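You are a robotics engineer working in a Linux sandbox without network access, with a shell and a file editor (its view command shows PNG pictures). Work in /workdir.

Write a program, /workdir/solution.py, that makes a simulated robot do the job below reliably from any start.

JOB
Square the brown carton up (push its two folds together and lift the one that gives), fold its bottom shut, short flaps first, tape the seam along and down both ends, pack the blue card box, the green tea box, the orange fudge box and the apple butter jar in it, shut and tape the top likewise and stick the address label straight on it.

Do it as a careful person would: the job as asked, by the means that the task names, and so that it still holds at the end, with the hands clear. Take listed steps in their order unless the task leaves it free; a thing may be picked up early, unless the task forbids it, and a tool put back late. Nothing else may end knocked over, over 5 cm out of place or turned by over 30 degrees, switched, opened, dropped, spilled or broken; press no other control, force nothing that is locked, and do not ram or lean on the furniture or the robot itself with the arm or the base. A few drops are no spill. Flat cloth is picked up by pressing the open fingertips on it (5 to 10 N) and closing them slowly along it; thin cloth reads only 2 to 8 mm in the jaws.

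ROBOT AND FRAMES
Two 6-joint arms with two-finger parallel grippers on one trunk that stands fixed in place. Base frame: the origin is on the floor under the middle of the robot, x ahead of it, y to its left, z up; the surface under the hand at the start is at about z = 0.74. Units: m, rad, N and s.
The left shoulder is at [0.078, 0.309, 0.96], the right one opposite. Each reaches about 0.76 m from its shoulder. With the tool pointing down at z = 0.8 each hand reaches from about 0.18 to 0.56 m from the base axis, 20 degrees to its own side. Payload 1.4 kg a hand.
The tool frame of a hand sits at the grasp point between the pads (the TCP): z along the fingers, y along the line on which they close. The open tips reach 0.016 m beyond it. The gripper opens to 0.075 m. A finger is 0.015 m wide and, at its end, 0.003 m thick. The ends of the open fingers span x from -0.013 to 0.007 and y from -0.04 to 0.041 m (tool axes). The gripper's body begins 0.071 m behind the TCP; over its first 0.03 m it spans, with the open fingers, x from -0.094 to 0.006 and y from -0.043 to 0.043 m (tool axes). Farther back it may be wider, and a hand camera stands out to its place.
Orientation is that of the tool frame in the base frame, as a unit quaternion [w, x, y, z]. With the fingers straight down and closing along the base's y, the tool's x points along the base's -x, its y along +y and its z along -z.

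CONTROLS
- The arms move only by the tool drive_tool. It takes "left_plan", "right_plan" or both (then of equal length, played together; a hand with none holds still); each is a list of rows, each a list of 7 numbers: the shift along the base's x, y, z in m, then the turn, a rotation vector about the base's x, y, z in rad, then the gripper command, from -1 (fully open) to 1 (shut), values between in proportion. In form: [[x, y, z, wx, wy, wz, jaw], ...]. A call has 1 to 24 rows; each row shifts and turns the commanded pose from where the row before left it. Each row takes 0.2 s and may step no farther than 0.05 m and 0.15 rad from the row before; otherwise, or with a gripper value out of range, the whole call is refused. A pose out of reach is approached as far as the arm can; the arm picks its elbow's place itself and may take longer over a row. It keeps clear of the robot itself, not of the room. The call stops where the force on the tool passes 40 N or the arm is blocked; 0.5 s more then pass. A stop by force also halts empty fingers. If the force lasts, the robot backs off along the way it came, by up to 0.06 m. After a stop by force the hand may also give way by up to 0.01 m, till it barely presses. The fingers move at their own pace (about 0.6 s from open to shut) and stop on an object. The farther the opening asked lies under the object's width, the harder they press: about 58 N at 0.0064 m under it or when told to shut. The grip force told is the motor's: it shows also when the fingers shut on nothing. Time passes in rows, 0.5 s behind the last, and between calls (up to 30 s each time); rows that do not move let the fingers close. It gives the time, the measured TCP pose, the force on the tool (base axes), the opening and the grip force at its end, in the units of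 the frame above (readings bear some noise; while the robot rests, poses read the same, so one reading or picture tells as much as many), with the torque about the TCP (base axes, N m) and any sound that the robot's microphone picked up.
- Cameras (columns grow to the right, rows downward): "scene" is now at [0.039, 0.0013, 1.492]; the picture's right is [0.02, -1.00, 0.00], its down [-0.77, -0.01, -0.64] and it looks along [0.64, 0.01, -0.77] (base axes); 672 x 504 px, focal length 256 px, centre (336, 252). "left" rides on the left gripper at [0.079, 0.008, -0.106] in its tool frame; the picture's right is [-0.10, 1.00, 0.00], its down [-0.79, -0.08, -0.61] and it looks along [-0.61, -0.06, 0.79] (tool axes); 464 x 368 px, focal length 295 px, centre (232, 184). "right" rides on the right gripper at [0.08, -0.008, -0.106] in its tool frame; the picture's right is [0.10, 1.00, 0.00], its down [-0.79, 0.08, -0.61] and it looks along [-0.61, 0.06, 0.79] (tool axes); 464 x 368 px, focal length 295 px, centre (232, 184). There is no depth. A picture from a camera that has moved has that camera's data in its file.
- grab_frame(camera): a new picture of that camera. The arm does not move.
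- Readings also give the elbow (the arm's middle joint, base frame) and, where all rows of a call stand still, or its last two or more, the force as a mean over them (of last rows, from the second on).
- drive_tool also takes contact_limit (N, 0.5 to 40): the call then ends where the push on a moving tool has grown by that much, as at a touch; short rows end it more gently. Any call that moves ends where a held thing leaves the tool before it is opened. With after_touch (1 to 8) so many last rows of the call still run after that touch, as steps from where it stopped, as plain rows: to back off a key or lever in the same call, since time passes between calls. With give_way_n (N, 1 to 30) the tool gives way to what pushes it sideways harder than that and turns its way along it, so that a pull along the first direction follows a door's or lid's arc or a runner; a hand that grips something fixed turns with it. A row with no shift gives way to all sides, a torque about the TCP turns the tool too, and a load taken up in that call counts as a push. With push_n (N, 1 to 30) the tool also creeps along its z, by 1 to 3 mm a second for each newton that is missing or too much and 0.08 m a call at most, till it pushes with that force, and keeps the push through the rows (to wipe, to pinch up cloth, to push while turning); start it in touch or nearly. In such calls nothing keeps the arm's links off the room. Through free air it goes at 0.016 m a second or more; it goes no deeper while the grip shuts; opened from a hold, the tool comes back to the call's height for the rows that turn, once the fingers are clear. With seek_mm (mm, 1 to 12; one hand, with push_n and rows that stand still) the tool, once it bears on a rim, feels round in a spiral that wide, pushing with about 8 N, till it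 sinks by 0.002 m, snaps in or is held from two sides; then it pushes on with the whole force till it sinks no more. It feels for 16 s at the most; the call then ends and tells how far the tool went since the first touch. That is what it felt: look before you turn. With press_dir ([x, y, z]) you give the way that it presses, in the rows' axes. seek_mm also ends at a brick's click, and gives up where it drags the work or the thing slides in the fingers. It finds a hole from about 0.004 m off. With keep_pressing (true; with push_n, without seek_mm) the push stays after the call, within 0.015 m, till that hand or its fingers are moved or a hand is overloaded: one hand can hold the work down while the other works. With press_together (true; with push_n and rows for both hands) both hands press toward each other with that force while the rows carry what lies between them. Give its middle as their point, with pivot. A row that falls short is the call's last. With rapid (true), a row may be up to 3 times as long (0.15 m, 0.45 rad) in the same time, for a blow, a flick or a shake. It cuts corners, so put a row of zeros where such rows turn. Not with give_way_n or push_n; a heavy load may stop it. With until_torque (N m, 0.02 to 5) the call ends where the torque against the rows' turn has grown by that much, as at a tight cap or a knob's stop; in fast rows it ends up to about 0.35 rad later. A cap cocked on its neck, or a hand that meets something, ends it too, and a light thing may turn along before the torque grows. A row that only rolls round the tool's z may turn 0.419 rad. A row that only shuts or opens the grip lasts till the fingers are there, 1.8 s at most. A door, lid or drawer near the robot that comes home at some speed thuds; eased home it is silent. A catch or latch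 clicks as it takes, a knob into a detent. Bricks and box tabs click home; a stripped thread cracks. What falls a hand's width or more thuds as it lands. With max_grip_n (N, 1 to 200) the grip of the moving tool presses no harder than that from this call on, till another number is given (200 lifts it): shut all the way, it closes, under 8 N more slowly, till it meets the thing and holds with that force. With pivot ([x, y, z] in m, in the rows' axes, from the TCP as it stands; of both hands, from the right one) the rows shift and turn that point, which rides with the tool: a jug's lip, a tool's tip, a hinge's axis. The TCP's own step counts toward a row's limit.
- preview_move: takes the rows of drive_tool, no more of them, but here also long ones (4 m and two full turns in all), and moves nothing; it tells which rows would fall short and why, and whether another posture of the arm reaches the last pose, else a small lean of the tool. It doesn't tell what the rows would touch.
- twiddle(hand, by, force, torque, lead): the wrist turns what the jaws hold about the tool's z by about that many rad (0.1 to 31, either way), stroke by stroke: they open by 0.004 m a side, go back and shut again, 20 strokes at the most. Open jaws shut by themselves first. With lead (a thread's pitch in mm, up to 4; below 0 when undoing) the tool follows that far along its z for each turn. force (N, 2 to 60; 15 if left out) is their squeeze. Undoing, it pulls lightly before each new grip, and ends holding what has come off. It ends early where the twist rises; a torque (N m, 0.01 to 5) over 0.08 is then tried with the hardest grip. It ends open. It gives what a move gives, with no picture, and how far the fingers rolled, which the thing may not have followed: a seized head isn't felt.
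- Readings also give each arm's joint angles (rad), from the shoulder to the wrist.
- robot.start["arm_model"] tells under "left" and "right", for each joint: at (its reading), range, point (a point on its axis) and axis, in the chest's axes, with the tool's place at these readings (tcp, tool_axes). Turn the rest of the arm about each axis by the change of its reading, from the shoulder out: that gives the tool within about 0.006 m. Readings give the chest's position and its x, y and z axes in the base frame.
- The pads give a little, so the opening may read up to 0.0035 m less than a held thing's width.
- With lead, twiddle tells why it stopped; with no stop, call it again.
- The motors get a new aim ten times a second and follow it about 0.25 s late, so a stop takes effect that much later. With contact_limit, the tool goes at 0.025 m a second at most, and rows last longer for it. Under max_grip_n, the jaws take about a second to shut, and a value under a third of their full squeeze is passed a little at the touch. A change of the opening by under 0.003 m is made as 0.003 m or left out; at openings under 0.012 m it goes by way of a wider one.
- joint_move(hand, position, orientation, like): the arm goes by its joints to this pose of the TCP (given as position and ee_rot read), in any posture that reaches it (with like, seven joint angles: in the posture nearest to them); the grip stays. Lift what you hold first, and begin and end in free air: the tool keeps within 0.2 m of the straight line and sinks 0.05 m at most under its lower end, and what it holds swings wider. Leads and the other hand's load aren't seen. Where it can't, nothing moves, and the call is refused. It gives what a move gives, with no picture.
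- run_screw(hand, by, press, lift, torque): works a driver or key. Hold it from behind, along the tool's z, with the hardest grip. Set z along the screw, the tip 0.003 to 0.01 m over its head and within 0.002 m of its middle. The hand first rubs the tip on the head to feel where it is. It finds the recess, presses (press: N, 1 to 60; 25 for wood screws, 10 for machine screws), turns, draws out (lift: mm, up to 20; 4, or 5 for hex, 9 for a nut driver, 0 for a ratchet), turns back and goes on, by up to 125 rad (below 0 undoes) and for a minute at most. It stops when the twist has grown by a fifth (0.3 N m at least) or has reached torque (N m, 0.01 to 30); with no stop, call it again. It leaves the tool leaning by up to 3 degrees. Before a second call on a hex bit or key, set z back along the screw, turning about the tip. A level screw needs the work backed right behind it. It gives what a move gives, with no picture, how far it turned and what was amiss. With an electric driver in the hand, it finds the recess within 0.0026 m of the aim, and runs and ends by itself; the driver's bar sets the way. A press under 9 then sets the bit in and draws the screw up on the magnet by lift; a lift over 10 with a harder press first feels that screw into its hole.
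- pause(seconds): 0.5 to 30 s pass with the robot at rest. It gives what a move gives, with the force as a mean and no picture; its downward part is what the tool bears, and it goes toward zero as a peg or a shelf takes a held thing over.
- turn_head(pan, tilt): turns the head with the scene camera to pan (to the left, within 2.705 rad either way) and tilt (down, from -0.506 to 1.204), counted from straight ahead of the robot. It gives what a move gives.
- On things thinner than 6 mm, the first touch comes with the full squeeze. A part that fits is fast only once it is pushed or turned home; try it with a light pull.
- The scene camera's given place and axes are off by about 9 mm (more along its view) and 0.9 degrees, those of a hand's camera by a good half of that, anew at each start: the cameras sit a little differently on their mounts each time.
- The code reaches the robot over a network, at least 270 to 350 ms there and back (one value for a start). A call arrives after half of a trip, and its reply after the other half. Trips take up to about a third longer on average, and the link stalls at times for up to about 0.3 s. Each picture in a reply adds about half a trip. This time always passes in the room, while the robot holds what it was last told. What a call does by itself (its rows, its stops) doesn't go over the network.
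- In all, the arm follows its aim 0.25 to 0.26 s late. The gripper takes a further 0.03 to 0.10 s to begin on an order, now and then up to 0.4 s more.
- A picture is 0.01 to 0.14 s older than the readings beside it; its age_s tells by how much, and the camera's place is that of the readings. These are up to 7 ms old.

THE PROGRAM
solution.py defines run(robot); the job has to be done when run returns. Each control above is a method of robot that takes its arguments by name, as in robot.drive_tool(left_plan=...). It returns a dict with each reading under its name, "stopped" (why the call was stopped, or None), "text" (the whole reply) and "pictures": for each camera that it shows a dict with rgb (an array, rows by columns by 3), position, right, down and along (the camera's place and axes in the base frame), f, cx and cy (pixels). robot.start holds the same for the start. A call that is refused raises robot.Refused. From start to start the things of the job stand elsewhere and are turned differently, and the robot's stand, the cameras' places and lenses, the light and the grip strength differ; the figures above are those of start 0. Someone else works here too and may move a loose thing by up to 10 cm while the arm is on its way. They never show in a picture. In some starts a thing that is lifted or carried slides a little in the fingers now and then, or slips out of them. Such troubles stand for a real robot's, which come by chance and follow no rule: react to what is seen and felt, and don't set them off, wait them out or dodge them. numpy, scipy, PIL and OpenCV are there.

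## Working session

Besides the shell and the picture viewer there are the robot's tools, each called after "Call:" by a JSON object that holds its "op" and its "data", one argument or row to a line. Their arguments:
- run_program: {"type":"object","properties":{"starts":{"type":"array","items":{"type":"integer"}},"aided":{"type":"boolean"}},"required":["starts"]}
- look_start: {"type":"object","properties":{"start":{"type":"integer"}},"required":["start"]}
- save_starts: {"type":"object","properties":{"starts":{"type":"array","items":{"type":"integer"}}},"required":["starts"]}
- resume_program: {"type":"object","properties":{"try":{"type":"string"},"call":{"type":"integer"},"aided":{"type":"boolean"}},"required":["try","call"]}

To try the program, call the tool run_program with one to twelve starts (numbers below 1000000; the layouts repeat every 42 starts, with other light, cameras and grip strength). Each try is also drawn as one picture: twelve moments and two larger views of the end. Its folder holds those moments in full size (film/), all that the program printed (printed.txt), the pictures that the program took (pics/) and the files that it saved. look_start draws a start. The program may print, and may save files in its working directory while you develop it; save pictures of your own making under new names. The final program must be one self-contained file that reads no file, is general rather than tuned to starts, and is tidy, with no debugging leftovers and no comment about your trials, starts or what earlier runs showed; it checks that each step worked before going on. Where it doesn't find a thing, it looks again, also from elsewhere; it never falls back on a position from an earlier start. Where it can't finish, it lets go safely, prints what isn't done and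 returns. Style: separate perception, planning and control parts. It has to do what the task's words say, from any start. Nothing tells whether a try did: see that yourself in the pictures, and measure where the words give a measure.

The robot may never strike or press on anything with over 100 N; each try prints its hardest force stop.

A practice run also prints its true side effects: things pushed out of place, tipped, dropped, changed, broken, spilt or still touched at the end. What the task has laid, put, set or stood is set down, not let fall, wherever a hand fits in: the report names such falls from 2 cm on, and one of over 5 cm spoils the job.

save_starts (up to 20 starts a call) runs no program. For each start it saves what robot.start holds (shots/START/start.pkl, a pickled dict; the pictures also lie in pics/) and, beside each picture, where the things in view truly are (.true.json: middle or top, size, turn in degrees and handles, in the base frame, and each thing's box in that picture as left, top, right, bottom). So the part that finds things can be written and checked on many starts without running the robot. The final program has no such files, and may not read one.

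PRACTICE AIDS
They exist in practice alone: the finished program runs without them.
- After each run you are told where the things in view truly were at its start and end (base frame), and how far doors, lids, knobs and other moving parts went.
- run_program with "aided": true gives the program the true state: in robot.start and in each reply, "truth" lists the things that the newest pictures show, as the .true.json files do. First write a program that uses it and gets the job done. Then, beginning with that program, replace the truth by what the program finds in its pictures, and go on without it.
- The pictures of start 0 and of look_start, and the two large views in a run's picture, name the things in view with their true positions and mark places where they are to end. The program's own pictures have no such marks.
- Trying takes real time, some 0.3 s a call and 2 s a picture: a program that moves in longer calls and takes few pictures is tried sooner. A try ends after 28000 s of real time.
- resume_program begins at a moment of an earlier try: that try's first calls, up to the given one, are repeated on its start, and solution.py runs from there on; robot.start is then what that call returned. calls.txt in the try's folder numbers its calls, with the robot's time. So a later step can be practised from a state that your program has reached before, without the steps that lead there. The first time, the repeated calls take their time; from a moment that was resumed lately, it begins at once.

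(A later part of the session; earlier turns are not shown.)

View /workdir/runs/085_start19/film.png

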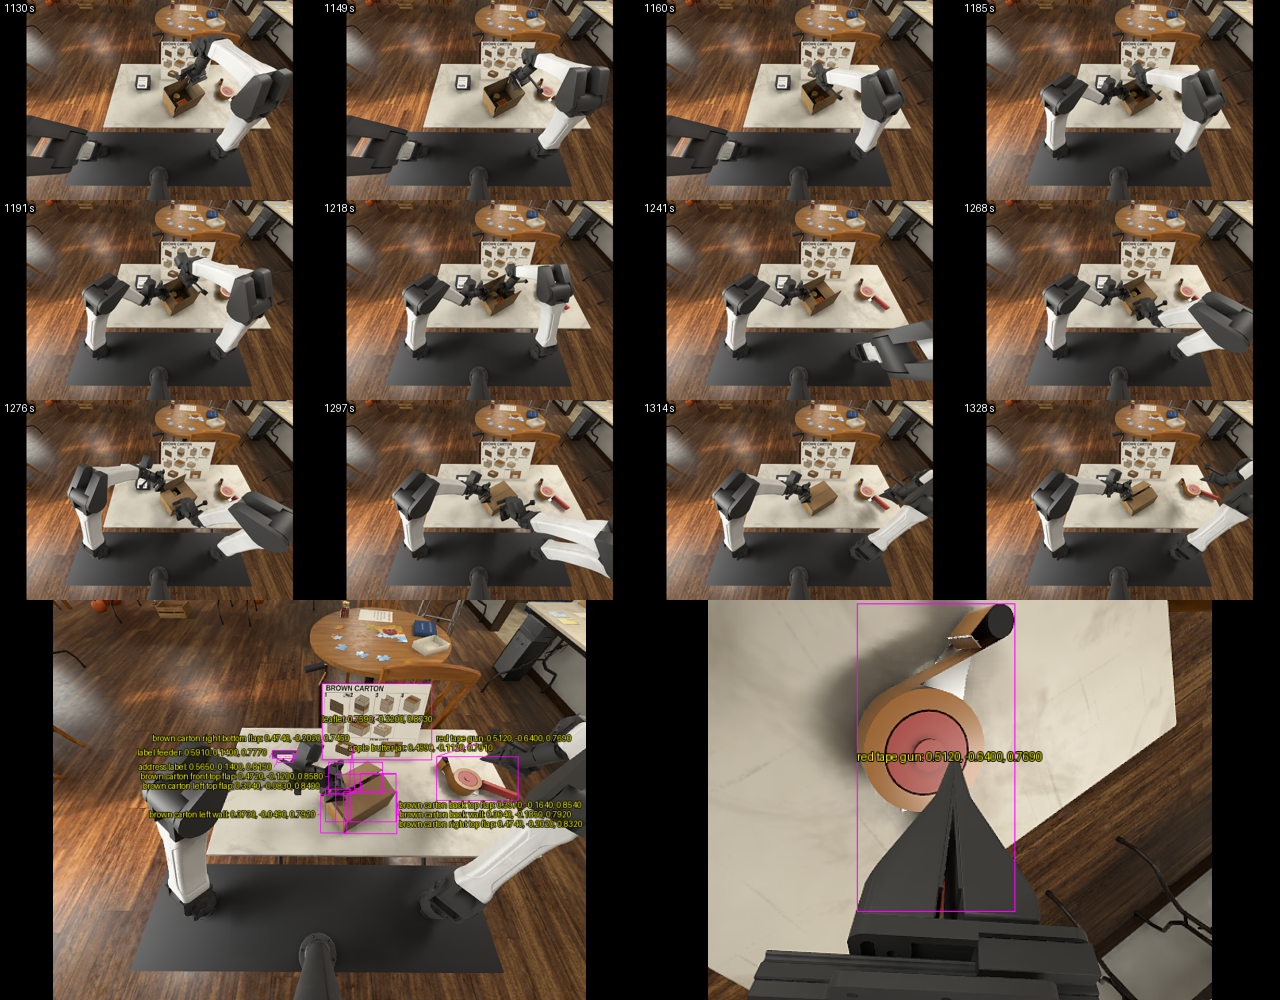

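```bash
cd /workdir
sed -i 's/        job.driver.heard=set(); exec(FIX)/        job.driver.heard=set(); ROBOT.job=job/; s/^        for a,e in zip(ARMS,errors): a.errors=e/        for a,e in zip(ARMS,errors): a.errors=e\n        exec(FIX)/' e_job.py && python build.py e_job.py 085 "tape the t" "PEEK='tape,stick'" TRIES=2 ORACLE=False "FIX='d=job.driver; d.reading.update(ROBOT.start); [d.restart(a,g) for a,g in ((LEFT,.056),(RIGHT,0))]; ROBOT.n=700; Job.recover(job)'"
```

```text
resume 085_start19 call 686 88305
```

Call:
{"op": "resume_program", "data": {
  "try": "085_start19",
  "call": 700,
  "aided": true
}}

```text
start 19: the program ran to its end; ended at 1435 s after 64 calls; force stops 0; side effects: tape gun on the floor; picture: runs/086_start19/film.png
truly, at the start (base frame, m): blue card box middle [0.434, 0.144, 0.75], turned -100.0 degrees; brown carton inside top [0.404, -0.172, 0.823], turned -87.0 degrees; green tea box middle [0.302, 0.18, 0.759], turned 10.0 degrees; orange fudge box middle [0.436, 0.259, 0.755], turned 123.0 degrees; apple butter jar middle [0.615, 0.021, 0.764], turned 136.0 degrees; address label middle [0.565, 0.14, 0.815], turned -90.0 degrees; brown carton left bottom flap middle [0.36, -0.144, 0.748], turned to 0.0 degrees (shut 90.0, open 0.0); brown carton front bottom flap middle [0.358, -0.174, 0.742], turned to 0.0 degrees (shut 90.0, open 0.0); brown carton left wall middle [0.447, -0.14, 0.748], turned to 2.0 degrees (shut 90.0, open 0.0); brown carton back bottom flap middle [0.364, -0.334, 0.751], turned to 0.0 degrees (shut 90.0, open 0.0); brown carton back wall middle [0.456, -0.33, 0.751], turned to 178.0 degrees (shut 90.0, open 0.0); brown carton left top flap middle [0.535, -0.136, 0.748],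 turned to 0.0 degrees (shut 90.0, open 0.0); brown carton front top flap middle [0.54, -0.166, 0.742], turned to 0.0 degrees (shut 90.0, open 0.0); brown carton back top flap middle [0.547, -0.326, 0.751], turned to 0.0 degrees (shut 90.0, open 0.0); red tape gun middle [0.434, -0.536, 0.769], turned 10.0 degrees; leaflet middle [0.759, -0.22, 0.873], turned -90.0 degrees
truly, at the end (base frame, m): apple butter jar middle [0.459, -0.112, 0.791], turned -84.0 degrees; address label middle [0.565, 0.14, 0.815], turned -90.0 degrees
truly, parts that move: brown carton left bottom flap turns from 90 (shut) to 0 (open) degrees: 0 at the start, 0 to 89.8 on the way, 89.7 at the end; brown carton front bottom flap turns from 90 (shut) to 0 (open) degrees: 0 at the start, 0 to 90.1 on the way, 90 at the end; brown carton left wall turns from 90 (shut) to 0 (open) degrees: 2 at the start, 2 to 91.7 on the way, 91.6 at the end; brown carton back bottom flap turns from 90 (shut) to 0 (open) degrees: 0 at the start, 0 to 90.1 on the way, 90 at the end; brown carton back wall turns from 90 (shut) to 0 (open) degrees: 178 at the start, 88.3 to 178 on the way, 88.4 at the end; brown carton left top flap turns from 90 (shut) to 0 (open) degrees: 0 at the start, -1.5 to 106.2 on the way, 88.6 at the end; brown carton front top flap turns from 90 (shut) to 0 (open) degrees: 0 at the start, 0 to 90.3 on the way, 52.6 at the end; brown carton back top flap turns from 90 (shut) to 0 (open) degrees: 0 at the start, -1.4 to 90.8 on the way, 52.6 at the end
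# tape the top 708 1354s
 c 727 tape g  68,501,-11 
   731 take r[-1,0,0] 434 -142 33 up s88 [53 90 53 90]  thud
   738 slide r[-3,-3,3] 435 -144 33 up s90 [53 90 53 90]  thud
   742 . r[-2,-2,0] 435 -144 33 up s90 [53 90 53 90]  thud
Trying to tape the top: not seen.
['left hand out of reach, approached as far as the arm can: row 3 (row 3: joint 4 at its end (1 is at the shoulder); short by 0.003 m and 0.017 rad)']
   754 . l[0,0,0] 435 -144 33 up s90 [53 90 53 90]  thud
Getting the left hand clear: an arm fell short.
Trying to tape the top: not seen.
Not done: tape the top; stick the label on; put the tape gun back.
```

```bash
cd /workdir && python - <<'E'
from dv import *
from core import *
C=pickle.load(open('runs/086_start19/calls.pkl','rb'))
for n,name,r,note in C:
    if n<732: print(n,name,*[r.get(k) for k in('time','right_position','right_finger_gap','heard')],(r['stopped'] or '')[:30]) if name!='grab_frame' else 0
for s,L in logs('086'):
    ims=[]
    for e in L:
        if e['n']<732:
            v,S=view_of(e); t=e['T'].get('red tape gun',{}); print(e['n'],t.get('centre'),t.get('yaw'),S.gun)
            ims.append(overlay(v,e['pic']['rgb'],[(S.gun,(0,255,0))],1,False)[100:330,300:672])
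    mont(ims[-6:],3)
E
```

```text
701 drive_tool 1332.0 [0.559, -0.45, 1.0691] 0.0218 None 
702 drive_tool 1333.0 [0.5591, -0.4476, 1.0692] 0.0218 None 
703 drive_tool 1334.3 [0.5601, -0.4447, 1.087] 0.0519 thud 
704 drive_tool 1336.6 [0.5613, -0.4442, 1.0882] 0.0519 None 
705 drive_tool 1338.5 [0.5353, -0.4404, 1.1545] 0.0519 None 
706 drive_tool 1344.1 [0.5354, -0.4404, 1.1547] 0.0519 None 
707 drive_tool 1348.8 [0.5354, -0.4405, 1.1549] 0.0519 None 
708 drive_tool 1353.5 [0.0824, -0.5727, 1.0849] 0.0 None 
709 drive_tool 1356.0 [0.0824, -0.5727, 1.0848] 0.0 None 
710 drive_tool 1358.5 [0.0824, -0.5726, 1.0848] 0.0 None 
713 turn_head 1361.5 [0.0823, -0.5726, 1.0847] 0.0 None 
715 turn_head 1364.0 [0.0823, -0.5726, 1.0847] 0.0 None 
717 drive_tool 1367.5 [0.0822, -0.5725, 1.0846] 0.0 None 
718 turn_head 1369.2 [0.0822, -0.5725, 1.0846] 0.0 None 
721 turn_head 1372.1 [0.0822, -0.5725, 1.0846] 0.0 None 
723 turn_head 1374.7 [0.0822, -0.5725, 1.0845] 0.0 None 
725 drive_tool 1379.7 [0.4774, -0.6931, 0.875] 0.0624 None 
726 turn_head 1381.2 [0.4774, -0.6931, 0.875] 0.0624 None 
728 drive_tool 1383.5 [0.4803, -0.6946, 0.8422] 0.0624 None 
729 drive_tool 1385.2 [0.4801, -0.6964, 0.7933] 0.0624 None 
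730 drive_tool 1386.2 [0.4793, -0.6958, 0.7806] 0.0624 None 
711 None None Gun(x=np.float64(0.6205064713408283), y=np.float64(-0.541345154286225), yaw=np.float64(31.801768960499505))
712 None None Gun(x=np.float64(0.6205064713408283), y=np.float64(-0.541345154286225), yaw=np.float64(31.801768960499505))
714 None None Gun(x=np.float64(0.6205064713408283), y=np.float64(-0.541345154286225), yaw=np.float64(31.801768960499505))
716 None None Gun(x=np.float64(0.6205064713408283), y=np.float64(-0.541345154286225), yaw=np.float64(31.801768960499505))
719 None None Gun(x=np.float64(0.4841762159383603), y=np.float64(-0.9131023422900595), yaw=np.float64(-80.41167839322458))
720 None None Gun(x=np.float64(0.4841762159383603), y=np.float64(-0.9131023422900595), yaw=np.float64(-80.41167839322458))
722 None None Gun(x=np.float64(0.4841762159383603), y=np.float64(-0.9131023422900595), yaw=np.float64(-80.41167839322458))
724 None None Gun(x=np.float64(0.4841762159383603), y=np.float64(-0.9131023422900595), yaw=np.float64(-80.41167839322458))
727 [0.503, -0.554, 0.767] 89.0 Gun(x=np.float64(0.4870124002422536), y=np.float64(-0.9154114990480823), yaw=np.float64(-79.76517747425532))
731 [0.503, -0.554, 0.767] 89.0 Gun(x=np.float64(0.4870124002422536), y=np.float64(-0.9154114990480823), yaw=np.float64(-79.76517747425532))
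```

View /workdir/v/a.png

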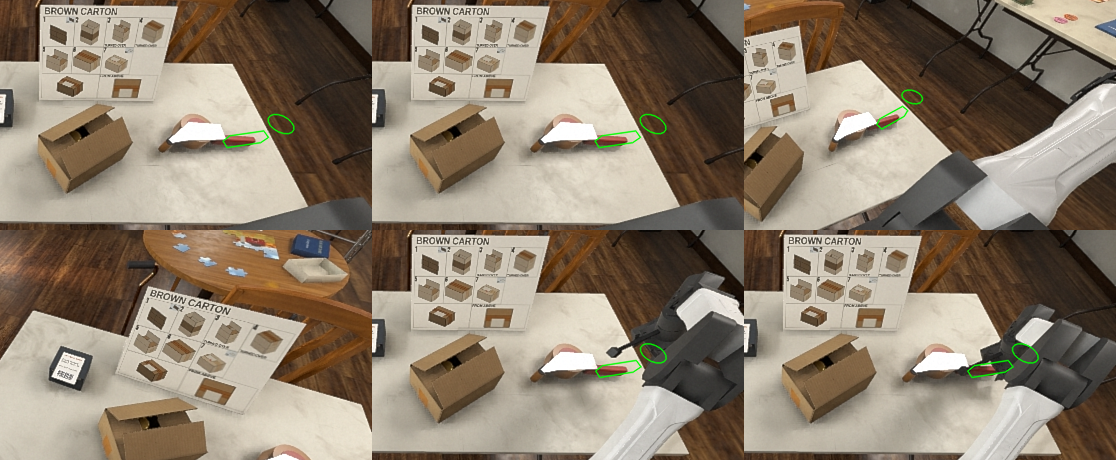

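```bash
cd /workdir
python - <<'E'
from ed import *
sub('40',"""        found.append((inside - 2 * around, best))
""","""        if allowed(best.points().mean(0)):
            found.append((inside - 2 * around, best))
""")
E
python build.py e_job.py 085 "tape the t" "PEEK='tape,stick'" TRIES=2 ORACLE=False
```

```text
resume 085_start19 call 686 88305
```

Call:
{"op": "resume_program", "data": {
  "try": "085_start19",
  "call": 686,
  "aided": true
}}

```text
start 19: the program ran to its end; ended at 1510 s after 120 calls; force stops 0; side effects: none; picture: runs/087_start19/film.png
truly, at the start (base frame, m): blue card box middle [0.434, 0.144, 0.75], turned -100.0 degrees; brown carton inside top [0.404, -0.172, 0.823], turned -87.0 degrees; green tea box middle [0.302, 0.18, 0.759], turned 10.0 degrees; orange fudge box middle [0.436, 0.259, 0.755], turned 123.0 degrees; apple butter jar middle [0.615, 0.021, 0.764], turned 136.0 degrees; address label middle [0.565, 0.14, 0.815], turned -90.0 degrees; brown carton left bottom flap middle [0.36, -0.144, 0.748], turned to 0.0 degrees (shut 90.0, open 0.0); brown carton front bottom flap middle [0.358, -0.174, 0.742], turned to 0.0 degrees (shut 90.0, open 0.0); brown carton left wall middle [0.447, -0.14, 0.748], turned to 2.0 degrees (shut 90.0, open 0.0); brown carton back bottom flap middle [0.364, -0.334, 0.751], turned to 0.0 degrees (shut 90.0, open 0.0); brown carton back wall middle [0.456, -0.33, 0.751], turned to 178.0 degrees (shut 90.0, open 0.0); brown carton left top flap middle [0.535, -0.136, 0.748], turned to 0.0 degrees (shut 90.0, open 0.0); brown carton front top flap middle [0.54, -0.166, 0.742], turned to 0.0 degrees (shut 90.0, open 0.0); brown carton back top flap middle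 [0.547, -0.326, 0.751], turned to 0.0 degrees (shut 90.0, open 0.0); red tape gun middle [0.434, -0.536, 0.769], turned 10.0 degrees; leaflet middle [0.759, -0.22, 0.873], turned -90.0 degrees
truly, at the end (base frame, m): brown carton middle [0.503, -0.099, 0.792], turned -57.0 degrees; address label middle [0.565, 0.14, 0.815], turned -90.0 degrees
truly, parts that move: brown carton left bottom flap turns from 90 (shut) to 0 (open) degrees: 0 at the start, 0 to 89.8 on the way, 89.7 at the end; brown carton front bottom flap turns from 90 (shut) to 0 (open) degrees: 0 at the start, 0 to 90.1 on the way, 90 at the end; brown carton left wall turns from 90 (shut) to 0 (open) degrees: 2 at the start, 2 to 91.7 on the way, 91.6 at the end; brown carton back bottom flap turns from 90 (shut) to 0 (open) degrees: 0 at the start, 0 to 90.1 on the way, 90 at the end; brown carton back wall turns from 90 (shut) to 0 (open) degrees: 178 at the start, 88.3 to 178 on the way, 88.4 at the end; brown carton left top flap turns from 90 (shut) to 0 (open) degrees: 0 at the start, -1.5 to 106.2 on the way, 90 at the end; brown carton front top flap turns from 90 (shut) to 0 (open) degrees: 0 at the start, 0 to 90.3 on the way, 90.3 at the end; brown carton back top flap turns from 90 (shut) to 0 (open) degrees: 0 at the start, -1.4 to 90.8 on the way, 90.2 at the end
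# tape the top 686 1297s
 C 434 -143 33 up s88 [90 101 90 90]  ~ -7,3,-0 
 c 691 tape g  -0,-11,0 
   695 take r[2,0,1] 434 -143 33 up s88 [90 101 90 90] 
   701 lift r[0,-1,3] 434 -143 33 up s88 [90 101 90 90] 
 grasp 9.0 -1.0
   709 approach r[1,1,1] 434 -143 33 up s88 [90 101 90 90]  roller 1,-136,-50 off 7,-7,3
 c 710 carton  7,-3,0 
   713 touch r[0,-3,-1] 433 -141 33 up s88 [90 101 90 90]  roller 0,-126,-48 off 5,-7,3
   718 path r[0,-3,2] 433 -141 33 up s88 [90 101 90 90]  roller 0,-126,-8 off 5,-10,4 rip
   725 path r[-2,0,-2] 433 -141 33 up s88 [90 101 90 90]  roller 1,-102,25 off 5,-5,3 rip
   733 path r[1,0,5] 433 -141 33 up s88 [90 101 90 90]  roller 1,-29,14 off 7,-7,5 rip
   736 . l[-1,0,3] 433 -141 33 up s88 [90 101 90 90]  roller 1,-29,14 off 7,-7,5 rip
   739 press l[0,-4,5] 433 -141 33 up s88 [90 101 90 90]  roller 2,-27,15 off 8,-6,5 rip
   751 path r[-3,-1,5] 433 -142 33 up s88 [90 101 90 90]  roller 6,102,15 off 7,-4,6 rip
   757 path r[-2,0,1] 433 -141 33 up s88 [90 101 90 90]  roller 6,136,-7 off 8,-3,6 rip
   763 path r[0,8,1] 434 -142 33 up s88 [90 101 90 90]  roller 6,126,-49 off 9,0,6 snap rip
   767 leave r[1,0,-2] 434 -142 33 up s88 [90 101 90 90]  roller 0,-117,65 off 7,-2,3 snap rip
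   770 . l[0,-2,3] 434 -142 33 up s88 [90 101 90 90]  roller 0,-119,65 off 6,-4,3 snap rip
   774 . r[1,0,-5] 434 -142 33 up s88 [90 101 90 90]  snap rip
   776 . r[0,-1,0] 434 -142 33 up s88 [90 101 90 90]  snap rip
   780 . r[-1,-2,5] 434 -142 33 up s88 [90 101 90 90]  snap rip
 C 434 -143 33 up s90 [90 90 90 90]  ~ -7,2,-0 
# stick the label on 784 1458s
 C 434 -143 33 up s90 [90 90 90 90]  ~ -7,2,-0 
 ~ label -6,-2,1
 c 789 label  MOVED 6,2,-1 
Trying to stick the label on: moved.
   793 . l[-1,1,1] 434 -142 33 up s88 [90 101 90 90]  label 267,162,-28 y57 t0 snap rip
 C 434 -143 33 up s90 [90 90 90 90]  ~ -7,2,-0 
 c 800 label  MOVED 5,2,-1 
Trying to stick the label on: moved.
   804 . l[1,2,2] 434 -142 33 up s88 [90 101 90 90]  label 267,162,-28 y57 t0 snap rip
Not done: stick the label on; put the tape gun back.
```

```bash
cd /workdir && wc -l src/*.py && cat e_job.py && cat src/75_eye.py
```

```text
   148 src/10_geometry.py
   138 src/20_robot.py
   244 src/30_things.py
   377 src/40_perception.py
   235 src/50_planning.py
   450 src/60_scripts.py
   122 src/65_places.py
   192 src/70_control.py
    99 src/75_eye.py
   464 src/80_job.py
    70 src/hook.py
  2539 total
class DevEye(Eye):
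    def thing(s,thing,view=None):
        try: seen=Eye.thing(s,thing,view)
        except Setback: seen=None
        t=true_thing(ROBOT.truth,thing)
        if t and (seen is None or seen.apart(t)>.006 or abs(wrapped(seen.yaw-t.yaw,180))>4 and not getattr(t,'round',0)): print(' ~',thing.name[:5],diff(seen,t))
        if seen is None and not(ORACLE and t): raise Setback('not seen')
        return t if ORACLE and t else seen
    def carton(s,shapes,view=None,**free):
        try: seen=Eye.carton(s,shapes,view,**free)
        except Setback: seen=None
        t,e=true_carton(ROBOT.truth,replace(shapes[0],shear=seen.shear) if seen and free else shapes[0])
        if t: print(' C',brief(t),'res%.0f'%(e*1000) if e>.004 else '','~',diff(seen,t),'s%.0f'%seen.shear if seen and free else '')
        if seen is None and not(ORACLE and t): raise Setback('not seen')
        if ORACLE and t:
            like=seen if seen and seen.standing==t.standing else shapes[0]
            s.scene.carton=replace(like,x=t.x,y=t.y,yaw=t.yaw,standing=t.standing,shear=t.shear if free else like.shear)
        return s.scene.carton
    def confirm(s,thing,arm=None):
        try: Eye.confirm(s,thing,arm); moved=False
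        except Setback: moved=True
        t,e=true_carton(ROBOT.truth,thing) if isinstance(thing,Carton) else (true_thing(ROBOT.truth,thing),0)
        if moved or t and t.apart(thing)>.006: print(' c',ROBOT.n,thing.name[:6],'MOVED' if moved else '',diff(t,thing),'res%.0f'%(e*1000) if e>.004 else '')
        if (moved if not(ORACLE and t) else t.apart(thing)>.014): raise Setback('moved')
    def gun_grasp(s,before):
        g=Eye.gun_grasp(s,before); print(' grasp',(g.origin-GUN_GRASP.origin)[0]*1000//1,np.degrees(turn_between(GUN_GRASP.axes,g.axes)[1])//1); return g
def peek(d,tag,arms):
    ROBOT.grab_frame(camera='scene'); S=ROBOT.job.scene; t,e=true_carton(ROBOT.truth,S.carton); W=S.carton.frame.axes
    o=' '.join(a.name[0]+str(np.int32(np.round(W.T@d.error(a)*1000))).replace(' ',',').replace(',,',',').replace(',,',',').replace('[,','[') for a in arms)
    print('  ',ROBOT.n,tag,o,(brief(t) if e<.012 else TILT) if t else '','res%.0f'%(e*1000) if t and .012>e>.004 else '',*extra(d),*(d.heard-{''})); 
def extra(d):
    T=ROBOT.truth; S=ROBOT.job.scene; rim=S.carton.rim
    if d.load[RIGHT] and 'red tape gun' in T and d.key[RIGHT].spot[0]>.1:
        t=T['red tape gun']; G=d.pose(RIGHT).axes@GUN_GRASP.axes.T; v=V(*t['centre'])-t['handles'][0]; a=G@V(.0935,.017,0); G=turn_of(np.cross(a,v)/length(a)/length(v))@G
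        c=true_carton(T,S.carton)[0]; rim=c.rim if c else rim; p=rim.local(V(*t['centre'])+G@V(.1405,-.0495,0))
        yield 'roller %d,%d,%d'%tuple(p*1000)+' off %d,%d,%d'%tuple(1000*rim.axes.T@(rim.place(p)-d.where(RIGHT,d.key[RIGHT].spot)))
    if ROBOT.note.startswith('pack'):
        t=T.get(ROBOT.note[9:])
        if t: yield 'good %d,%d,%d'%tuple(1000*S.carton.frame.local(V(*t['centre'])))+' y%d t%d'%(wrapped(t['yaw']-S.carton.yaw-90,180),t['tilt'])
    if ROBOT.note.startswith('stick') and 'address label' in T:
        t=T['address label']; yield 'label %d,%d,%d'%tuple(1000*rim.local(V(*t['centre'])))+' y%d t%d'%(wrapped(t['yaw']-S.carton.yaw,180),t['tilt'])
def on(names): return any(ROBOT.note.startswith(k) for k in names.split(',') if k)
_follow,_command=Driver.follow,Driver.command
def follow(s,*paths,**k):
    import sys
    line=sys._getframe(1); s.inside=True
    try: _follow(s,*paths,**k)
    finally:
        s.inside=False
        if on(PEEK) and line.f_code.co_name!='relax': peek(s,([n for n,v in line.f_locals.items() if v is paths[0]]+['.'])[0],[p.arm for p in paths])
def command(s,paths,**k):
    _command(s,paths,**k)
    if on(FINE) and getattr(s,'inside',0): peek(s,'-',[p.arm for p in paths])
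Driver.follow,Driver.command=follow,command
class DevJob(Job):
    def attempt(s,name,step):
        if s.skip and name!=s.skip: return True
        s.skip=None; ROBOT.note=name; s.eye.latest=None; s.driver.reading.pop('pictures',0); s.driver.reading.pop('truth',0); s.driver.reading.pop('arm_model',0)
        ROBOT.checks[name]=(ROBOT.n,dumps((s,[a.errors for a in ARMS])))
        if name==STOP: raise KeyboardInterrupt
        print('#',name,ROBOT.n,'%.0fs'%ROBOT.last['time']); s.TRIES=TRIES
        return Job.attempt(s,name,step)
    def recover(s):
        if TRIES>1: Job.recover(s)
def run(robot):
    global ROBOT
    ROBOT=Dev(robot)
    if CHECK:
        job,errors=loads(base64.b64decode(CHECK[2])); job.skip=CHECK[0]
        for k,v in vars(DevJob(ROBOT)).items(): job.__dict__.setdefault(k,v)
        for k,v in vars(DevEye(job.driver)).items(): job.eye.__dict__.setdefault(k,v)
        job.driver.heard=set(); ROBOT.job=job
        for a,e in zip(ARMS,errors): a.errors=e
        exec(FIX)
    else:
        job=DevJob(ROBOT); job.skip=None; job.eye=DevEye(job.driver)
    ROBOT.job=job
    try: job.run()
    except KeyboardInterrupt: pass
    except Exception: print(traceback.format_exc()[-900:])
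    ROBOT.save()
class Eye:
    """Takes the pictures and keeps the scene up to date."""

    HEAD = ((0, 1.05), (-0.4, 0.95), (0.4, 0.95))

    def __init__(self, driver):
        self.driver = driver
        self.calibration = Calibration()
        self.scene = self.head = self.latest = None

    def picture(self, camera):
        return self.driver.call('grab_frame', camera=camera)['pictures'][camera]

    def view(self, head=HEAD[0]):
        """A new view by the scene camera, in which the robot counts as not seen."""
        if head != self.head:
            self.driver.call('turn_head', pan=head[0], tilt=head[1])
            self.head = head
        picture = self.picture('scene')
        self.mount = Camera.of(picture)
        view = self.latest = View(self.calibration.camera(self.mount), picture['rgb'])
        view.hidden |= view.mask([PLATFORM.corners()], 2)
        for arm in ARMS:
            view.hide(*arm.balls(self.driver.joints(arm), self.driver.gap(arm)))
        return view

    def hand_view(self, arm):
        picture = self.picture(arm.name)
        camera, read, true = Camera.of(picture), self.driver.read_pose(arm), self.driver.pose(arm)
        view = View(replace(camera, origin=true.place(read.local(camera.origin)),
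                            axes=true.axes @ read.axes.T @ camera.axes), picture['rgb'])
        centres, radii = arm.balls(self.driver.joints(arm), self.driver.gap(arm))
        view.hide(centres[:len(HAND) - 5], radii[:len(HAND) - 5] - 0.004)
        return view

    def find(self, name, finder, view):
        """What the finder finds in the given view or, failing that, in new ones."""
        for head in (None, *self.HEAD):
            if thing := finder(self.view(head) if head else view):
                return thing
        raise Setback(f'the {name} is not to be seen')

    def calibrate(self):
        """Show each fingertip to the scene camera in the postures that tell most."""
        driver, calibration, empty = self.driver, self.calibration, self.view()
        table = self.find('table', find_table, empty)
        leaflet = self.find('leaflet', lambda view: find_leaflet(view, table), empty)
        room = Room([table.frame.box((0, -0.7, 0), (0.7, 0.7, 0.075)), *leaflet.boxes()], [])
        empty.hidden |= ~empty.mask(table.hulls())
        for arm in ARMS:
            postures, seen = showing_postures(arm, empty, room.beside(driver.here(other(arm)))), 0
            while seen < 8 and len(postures):
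                joints = postures[np.linalg.det(calibration.doubt(self.mount, arm, postures)).argmax()]
                postures = postures[length(postures - joints) > 0.4]
                driver.travel(posture(arm, joints), room)
                view, sighting = self.view(), (self.mount, arm, driver.joints(arm))
                reach = int(3.5 * np.sqrt(calibration.doubt(*sighting).diagonal().max())) + 2
                if (pixel := find_fingertip(view, empty, driver.pose(arm), reach)) is not None:
                    calibration.add(pixel, *sighting)
                    seen += 1
            driver.travel(posture(arm, Arm.PARKED), room)

    def survey(self):
        view = self.view()
        table = self.find('table', find_table, view)
        leaflet = self.find('leaflet', lambda view: find_leaflet(view, table), view)
        scene = self.scene = Scene(table, leaflet, brown_print(view, leaflet))
        scene.feeder = self.thing(Feeder(0, 0, 0), view)
        scene.gun = self.thing(Gun(0, 0, 0), view)
        scene.goods = {good.name: self.thing(good, view) for good in GOODS}
        self.carton([Carton(0.45, -0.15, 0)], view=view)
        return scene

    def thing(self, thing, view=None):
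        """Where a good, the feeder or the gun is now."""
        def finder(view):
            covered = view.mask(self.scene.leaflet.hulls())
            return find_thing(view, thing, lambda place: self.scene.table.inset(place) > 0
                              and not covered[view.pixels(place)])
        return self.find(thing.name, finder, view or self.view())

    def carton(self, shapes, view=None, **free):
        self.scene.carton = self.find('carton', lambda view: find_carton(view, self.scene, shapes, free),
                                      view or self.view())
        return self.scene.carton

    def confirm(self, thing, arm=None):
        """Make sure, with the hands at it, that a thing has not been moved; by a hand's camera if one is named."""
        if has_moved(self.hand_view(arm), self.scene, thing, 0.018) if arm else has_moved(self.view(), self.scene, thing):
            raise Setback(f'the {thing.name} has been moved')

    def gun_grasp(self, before):
        """The right tool's frame in that of the gun that it holds."""
        gun = find_held_gun(self.view(), before, HeldGun(self.driver.pose(RIGHT), GUN_GRASP))
        if not gun:
            raise Setback('the tape gun is not to be seen in the hand')
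        return gun.grasp
```

```bash
cd /workdir && cat src/80_job.py
```

```text
# ======================================================================================
# The job
# ======================================================================================

class Job:
    """The steps of the job. Each looks, acts and checks, and can be begun again after a setback."""

    TRIES = 3
    GOODS_GRIP, LABEL_GRIP = 12, 20

    def __init__(self, robot):
        self.driver = Driver(robot)
        self.eye = Eye(self.driver)
        self.scene = self.places = self.gun_home = None
        self.holding = False                    # whether the left hand holds the flaps down
        self.carried = {}                       # for a hand: what it carries, and the paths to put that back

    def steps(self):
        return {'find the things': self.survey,
                'make room': self.make_room,
                'bring the carton within reach': self.drag,
                'square the carton': self.square,
                'stand it bottom up': lambda: self.stand(self.places.upturned),
                'fold the bottom shut': lambda: self.fold(self.places.upturned),
                'tape the bottom': self.tape,
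                'lay it on its side': self.tumble,
                'stand it upright': lambda: self.stand(self.places.upright),
                **{f'pack the {name}': lambda name=name: self.pack(name) for name in STOWAGE},
                'fold the top shut': lambda: self.fold(self.places.upright),
                'tape the top': self.tape,
                'stick the label on': self.label,
                'put the tape gun back': lambda: self.slide_gun(self.gun_home)}

    def run(self):
        names = list(self.steps())
        for name, step in self.steps().items():
            if not self.attempt(name, step):
                print('Not done: ' + '; '.join(names[names.index(name):]) + '.')
                return
        self.park()
        print('The carton is packed, taped and labelled.')

    def attempt(self, name, step):
        for _ in range(self.TRIES):
            try:
                step()
                return True
            except Setback as setback:
                print(f'Trying to {name}: {setback}.')
                self.recover()
        return False

    def recover(self):
        """Put down what the hands hold, let go and get clear."""
        if self.holding:
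            self.holding, self.scene.carton = False, replace(self.scene.carton, **SPRUNG)
        for action in (self.let_go, self.back_off, self.put_down, self.park):
            for arm in ARMS:
                try:
                    action(arm)
                except Setback as setback:
                    print(f'Getting the {arm.name} hand clear: {setback}.')

    def let_go(self, arm):
        """Stop pushing, and open jaws that pinch something which is not being carried."""
        driver = self.driver
        driver.relax(arm)
        if driver.gap(arm) < 0.01:
            self.carried.pop(arm, None)
            driver.unload(arm)
        if arm not in self.carried and driver.key[arm].gaps[0] == 0 and driver.gap(arm) > 0.001:
            driver.grip(arm, min(driver.gap(arm) + 0.03, OPEN))

    def back_off(self, arm):
        driver = self.driver
        if not driver.is_parked(arm):
            driver.follow(plan_retreat(driver.here(arm), self.room().beside(driver.here(other(arm)))), step=0.015)

    def room(self, *without):
        carried = [thing for thing, _, _ in self.carried.values()]
        return self.scene.room(*without, *carried) if self.scene else UNKNOWN_ROOM

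    def park(self, *arms):
        for arm in arms or (RIGHT, LEFT):
            if not self.driver.is_parked(arm):
                self.go(posture(arm, Arm.PARKED))

    def go(self, *paths):
        for path in paths:
            self.driver.travel(path, self.room())

    def look(self, *shapes, **free):
        """Find the carton with the arms out of the way."""
        self.park()
        return self.eye.carton(shapes or [self.scene.carton], **free)

    def survey(self):
        self.park()
        self.eye.calibrate()
        self.scene = self.eye.survey()
        self.places = choose_places(self.scene)

    # ---- Carrying ----

    def pick_up(self, thing, take, lift, width, force):
        """Take a thing that reads so wide in the jaws and lift it."""
        driver, arm = self.driver, take.arm
        self.go(take)
        self.eye.confirm(thing, arm if isinstance(thing, Good) else None)
        driver.follow(take, step=0.012, every=4, steer=[arm], guard=0.02)
        driver.settle(arm)
        self.carried[arm] = thing, lift[:1] + replace(take[-1:], gaps=0, held=lift.held), take[::-1]
        if abs(driver.grip(arm, 0, force) - width) > 0.008:
            raise Setback(f'the {thing.name} is not in the jaws')
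        driver.relax(arm)
        if isinstance(thing, Gun):
            driver.load[arm] = Gun.WEIGHT, driver.pose(arm).local(thing.frame.place(Gun.CENTRE))
        driver.follow(lift)
        if abs(driver.gap(arm) - width) > 0.008:
            raise Setback(f'the {thing.name} has slipped')

    def put_down(self, arm, *paths):
        """Set down what a hand carries, at the end of the given way or else where it was taken."""
        driver = self.driver
        if arm not in self.carried:
            return
        lower, leave = paths or self.carried[arm][1:]
        if length(driver.where(arm, NIL) - lower.tcp()[0]) > 0.03:
            self.go(lower)
        driver.follow(lower.shifted(0.004 * UP), step=0.012, every=4, steer=[arm], guard=0.03)
        driver.follow(replace(lower[-1:], pushes=downward(4)), step=0.004)
        driver.unload(arm)
        driver.relax(arm)
        del self.carried[arm]
        driver.grip(arm, leave.gaps[0])
        driver.follow(leave[1:], step=0.015)

    def move(self, good, target, plan):
        take, lift, lower, leave = plan
        self.pick_up(good, take, lift, good.size[1], self.GOODS_GRIP)
        self.go(lower)
        self.put_down(take.arm, lower, leave)
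        self.scene.goods[good.name] = target
        self.park()
        self.scene.goods[good.name] = self.eye.thing(target)

    def slide_gun(self, target):
        driver, scene = self.driver, self.scene
        self.park()
        gun = scene.gun = self.eye.thing(scene.gun)
        if gun.apart(target) < 0.02 and abs(gun.yaw - target.yaw) < 6:
            return
        take, slide, leave = plan_gun_slide(gun, target, self.room(gun))
        self.go(take)
        self.eye.confirm(gun)
        driver.follow(take, step=0.012, every=4, steer=[RIGHT], guard=0.02)
        driver.settle(RIGHT)
        if abs(driver.grip(RIGHT, 0) - Gun.HANDLE) > 0.008:
            driver.grip(RIGHT, GUN_GAP)
            raise Setback('the tape gun is not in the jaws')
        driver.follow(slide, step=0.012, every=6, steer=[RIGHT])
        driver.relax(RIGHT)
        driver.grip(RIGHT, GUN_GAP)
        driver.follow(leave[1:])
        scene.gun = target
        self.park()
        gun = scene.gun = self.eye.thing(target)
        if gun.apart(target) > 0.03 or abs(gun.yaw - target.yaw) > 12:
            raise Setback('the tape gun is not at its place')

    def make_room(self):
        scene = self.scene
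        self.park()
        for name in sorted(scene.goods, key=lambda name: -scene.goods[name].y):
            if self.places.in_the_way(scene.goods[name]):
                good = scene.goods[name] = self.eye.thing(scene.goods[name])
                self.move(good, *plan_clearing(good, scene, self.places))
        self.gun_home = self.gun_home or scene.gun
        self.park_gun()

    def park_gun(self):
        driver, scene = self.driver, self.scene
        for _ in range(4):
            self.park()
            gun = scene.gun = self.eye.thing(scene.gun)
            try:
                target = plan_gun_parking(scene, self.places)[0]
            except Setback:
                behind, pull = plan_gun_pull(gun, self.room(gun))
                self.go(behind)
                self.eye.confirm(gun)
                driver.follow(behind, step=0.012, every=4, steer=[RIGHT], guard=0.02)
                driver.follow(pull, step=0.008)
            else:
                return None if target is gun else self.slide_gun(target)
        raise Setback('the tape gun is out of reach')

    # ---- Erecting ----

    def drag(self):
        driver, target = self.driver, self.places.flat
        for _ in range(4):
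            flat = self.look()
            if flat.apart(target) < 0.012 and abs(flat.yaw - target.yaw) < 4:
                return
            path, = plan_drag(flat, target, self.room(flat))
            self.go(path)
            self.eye.confirm(flat)
            driver.follow(path[:3], step=0.01)
            driver.follow(path[3:-2], step=0.01, every=5, press=[RIGHT])
            driver.relax(RIGHT)
            driver.follow(path[-2:])
            self.scene.carton = target
        raise Setback('the carton does not slide to its place')

    def square(self):
        driver = self.driver
        flat = self.look(shear=4) if self.scene.carton.shear > 5 else self.look()
        land, nudge, pin, leave, meet, arc, back = plan_squaring(flat, self.room(flat))
        self.go(land, meet)
        self.eye.confirm(flat)
        driver.follow(land[:2], step=0.01, every=3, steer=[LEFT])
        driver.follow(land[2:], step=0.003)
        table = (driver.where(LEFT)[2] - TABLE_Z + 0.001) * UP
        driver.follow(nudge[:1].shifted(table))
        driver.settle(LEFT, within=0.001)
        driver.follow(nudge[1:].shifted(table), step=0.004, every=1, steer=[LEFT])
        driver.follow(pin.shifted(table - driver.error(LEFT) * (1, 1, 0)), step=0.004)
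        ahead = flat.frame.along(0.008, 0, 0)
        driver.follow(meet[:3].shifted(ahead), step=0.01, every=3, steer=[RIGHT])
        driver.follow(meet[3:].shifted(ahead), step=0.003)
        across = flat.frame.along(0, 1, 0)
        felt = ahead - across * (driver.error(RIGHT) @ across - 0.002)
        driver.follow(arc[:6].shifted(felt), step=0.008)
        self.eye.confirm(flat)
        driver.follow(arc[6:].shifted(felt), step=0.012)
        driver.pause(15)
        driver.follow(back.shifted(felt))
        driver.relax(LEFT)
        driver.follow(leave.shifted(table), step=0.01)
        self.scene.carton = replace(flat, shear=90)
        tube = self.look(*[replace(flat, shear=shear) for shear in (2, 45, 90)], shear=4)
        if not 83 < tube.shear < 98:
            raise Setback('the carton is not square')

    def stand(self, target):
        driver, tube = self.driver, self.look()
        enter, hook, pinch, carry, land, leave = by_either_hand(
            lambda arm: plan_raising(arm, tube, target, self.room(tube)))
        arm = enter.arm
        self.go(enter)
        self.eye.confirm(tube)
        driver.follow(enter, step=0.012, every=3, steer=[arm], guard=0.015)
        driver.follow(hook, step=0.015)
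        driver.follow(pinch)
        driver.grip(arm, 0)
        driver.follow(carry, step=0.015, every=6, steer=[arm])
        driver.follow(land, step=0.008, every=5, steer=[arm])
        driver.relax(arm)
        driver.grip(arm, OPEN)
        driver.follow(leave, step=0.015)
        self.scene.carton = replace(target, shear=tube.shear)
        if not self.look(self.scene.carton, tube, **({} if tube.tail_shut else dict(shear=2))).standing:
            raise Setback('the carton does not stand')

    def clamp(self, plan):
        """Take the carton by its ends through a plan's moves."""
        driver = self.driver
        clamps, moves, releases = (plan.paths[i::3] for i in range(3))
        self.go(*clamps)
        self.eye.confirm(self.scene.carton)
        driver.follow(*[path[:2] for path in clamps], step=0.015)
        driver.settle(*ARMS)
        driver.follow(*[path[2:] for path in clamps], step=0.006)
        driver.follow(*moves, step=0.008)
        driver.follow(*releases, step=0.01)

    def tumble(self):
        carton, target = self.look(), self.places.lying
        self.clamp(plan_tumble(carton, target, self.room(carton)))
        self.scene.carton = target
        if self.look(target, carton).standing:
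            raise Setback('the carton has not gone over')

    # ---- Sealing ----

    def steady(self, target):
        """Hold the open carton at its place with the right hand; tell the way to let go of it."""
        driver, carton = self.driver, self.look()
        target = replace(carton, x=target.x, y=target.y, yaw=target.yaw)
        take, slide, turn, leave = plan_steadying(carton, target, self.room(carton))
        self.go(take)
        self.eye.confirm(carton)
        driver.follow(take, step=0.012, every=3, steer=[RIGHT], guard=0.015)
        driver.settle(RIGHT)
        if not 0.001 < driver.grip(RIGHT, 0) < 0.007:
            raise Setback('the flap is not in the jaws')
        driver.follow(slide, step=0.01, every=6, steer=[RIGHT])
        driver.follow(turn, step=0.012, every=4, steer=[RIGHT])
        self.eye.carton([steadied(target)])
        return leave

    def push_flap(self, path, **options):
        """Fold a flap while the other hand takes up the push."""
        held = self.driver.key[other(path.arm)]
        brace = replace(held, pushes=held.pushes - path.pushes * (1, 1, 0))
        self.driver.follow(path, brace, step=0.014, every=1, guard=0.025, **options)
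        self.driver.key[held.arm] = held

    def fold(self, place):
        """Fold the short flaps, then the long ones; the left hand is left holding them down."""
        let_go = self.steady(place)
        driver, scene, carton = self.driver, self.scene, self.scene.carton
        room = self.room(carton)
        left_in, left_fold, left_hold, right_in, right_fold, bend, right_out = plan_short_flaps(
            carton, room, driver.here(RIGHT))
        self.go(left_in)
        driver.follow(left_in, step=0.015)
        driver.settle(LEFT, within=0.002)
        self.push_flap(left_fold, steer=ARMS)
        driver.follow(left_hold, step=0.004, guard=0.03)
        scene.carton = replace(carton, left=90)
        driver.relax(RIGHT)
        driver.follow(let_go, step=0.008)
        self.go(right_in)
        driver.follow(right_in, step=0.015)
        driver.follow(right_fold, step=0.014, every=1, steer=[RIGHT], guard=0.025)
        driver.follow(bend, step=0.014, every=1, steer=[RIGHT])
        driver.settle(RIGHT, within=0.004, tries=3)
        driver.pause(8)
        driver.relax(RIGHT)
        driver.follow(right_out)
        self.park(RIGHT)
        carton = self.eye.carton([replace(carton, left=90, right=90)])
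        near_in, near_fold, near_hold, near_out, far_in, far_fold, hold = plan_long_flaps(carton, room, driver.here(LEFT))
        self.go(near_in)
        self.eye.confirm(carton)
        driver.follow(near_in, step=0.015)
        self.push_flap(near_fold, steer=[RIGHT])
        driver.follow(near_hold, step=0.004)
        scene.carton = replace(scene.carton, near=90)
        driver.relax(LEFT)
        driver.follow(far_in, step=0.012, every=3, steer=[LEFT])
        self.push_flap(far_fold, steer=[LEFT])
        driver.follow(hold, step=0.004, every=2, press=[LEFT], guard=0.025)
        self.holding, scene.carton = True, replace(scene.carton, far=90)
        driver.relax(RIGHT)
        driver.follow(near_out)

    def hold_flaps(self):
        """Get the gun ready and press the folded flaps down again."""
        scene = self.scene
        self.park()
        self.park_gun()
        carton = self.look(scene.carton, replace(scene.carton, **SHUT))
        hold, = plan_holding(carton, self.room(carton))
        self.go(hold)
        self.eye.confirm(carton)
        self.driver.follow(hold[:2], step=0.012)
        self.driver.settle(LEFT)
        self.driver.follow(hold[2:], step=0.004, every=3, steer=[LEFT], guard=0.03)
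        self.holding, scene.carton = True, replace(carton, **SHUT)

    def tape(self):
        driver, scene = self.driver, self.scene
        if not self.holding:
            self.hold_flaps()
        self.park(RIGHT)
        view = self.eye.view()
        carton, gun = self.eye.carton([scene.carton], view), self.eye.thing(scene.gun, view)
        scene.gun = gun
        take, lift = plan_gun_lift(gun, self.room(gun))
        room = self.room(gun, carton)
        showing = plan_taping(carton, GUN_GRASP, room).paths[0]
        self.pick_up(gun, take, lift, Gun.HANDLE, 200)
        self.go(showing)
        self.roll_tape(plan_taping(carton, self.eye.gun_grasp(view), room))
        self.put_down(RIGHT)
        self.look()
        if not is_taped(self.eye.latest, scene.carton):
            raise Setback('the tape does not cover the seam')

    def roll_tape(self, plan):
        """Lay one strip. The roller feels for the first wall and the top, since the gun is long and the wrist soft."""
        driver = self.driver
        approach, touch, wall, corner, first, second, over, down, leave, press = plan

        def roll(path, **options):
            driver.follow(path, step=0.007, every=2, **{'press' if path.pushes.any() else 'steer': [RIGHT]}, **options)
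        driver.follow(approach, step=0.012, every=3, steer=[RIGHT])
        self.eye.confirm(self.scene.carton)
        driver.follow(touch, every=1, press=[RIGHT])
        felt = driver.felt(RIGHT)
        driver.heard.clear()
        roll(wall.shifted(felt))
        driver.relax(RIGHT)
        begun = 'rip' in driver.heard
        roll(corner.shifted(felt))
        roll(first.shifted(felt))
        self.holding = False
        driver.relax(LEFT)
        self.back_off(LEFT)
        self.go(press)
        driver.follow(press, step=0.008)
        roll(second.shifted(felt))
        felt = felt + driver.felt(RIGHT)
        roll(over.shifted(felt))
        whole = 'snap' not in driver.heard
        driver.heard.clear()
        roll(down.shifted(felt), until='snap')
        driver.relax(RIGHT)
        driver.follow(leave, step=0.015)
        driver.relax(LEFT)
        driver.follow(press[:1])
        if not (begun and whole):
            raise Setback('the tape has not stuck all the way')

    # ---- Packing and labelling ----

    def pack(self, name):
        driver, scene = self.driver, self.scene
        carton = self.look()
        good = scene.goods[name] = self.eye.thing(scene.goods[name])
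        try:
            plan = plan_packing(good, carton, self.room(good, carton))
        except Setback:
            self.move(good, *plan_passing(good, scene))
            good = scene.goods[name]
            plan = plan_packing(good, carton, self.room(good, carton))
        take, lift, way_in, way_out = plan
        self.pick_up(good, take, lift, good.size[1], self.GOODS_GRIP)
        self.go(way_in)
        self.eye.confirm(carton)
        self.put_down(RIGHT, way_in, way_out)
        del scene.goods[name]
        self.eye.hand_view(RIGHT)

    def label(self):
        driver, scene = self.driver, self.scene
        carton = self.look()
        feeder = scene.feeder = self.eye.thing(scene.feeder)
        take, draw, lay, leave, hold, rub, off = plan_labelling(feeder, carton, self.room(feeder, carton))
        self.go(take)
        self.eye.confirm(feeder, LEFT)
        driver.follow(take[:2])
        driver.settle(LEFT)
        driver.follow(take[2:], step=0.008, every=2, steer=[LEFT])
        driver.grip(LEFT, 0, self.LABEL_GRIP)
        driver.follow(draw, step=0.01)
        self.go(lay)
        self.eye.confirm(carton, LEFT)
        driver.follow(lay, step=0.008, every=2, steer=[LEFT])
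        self.go(hold)
        driver.follow(hold, step=0.008)
        driver.grip(LEFT, leave.gaps[0])
        driver.follow(leave, step=0.01)
        driver.follow(rub, step=0.012, every=4, press=[RIGHT])
        driver.relax(RIGHT)
        driver.follow(off)
        self.look()


def run(robot):
    Job(robot).run()
```

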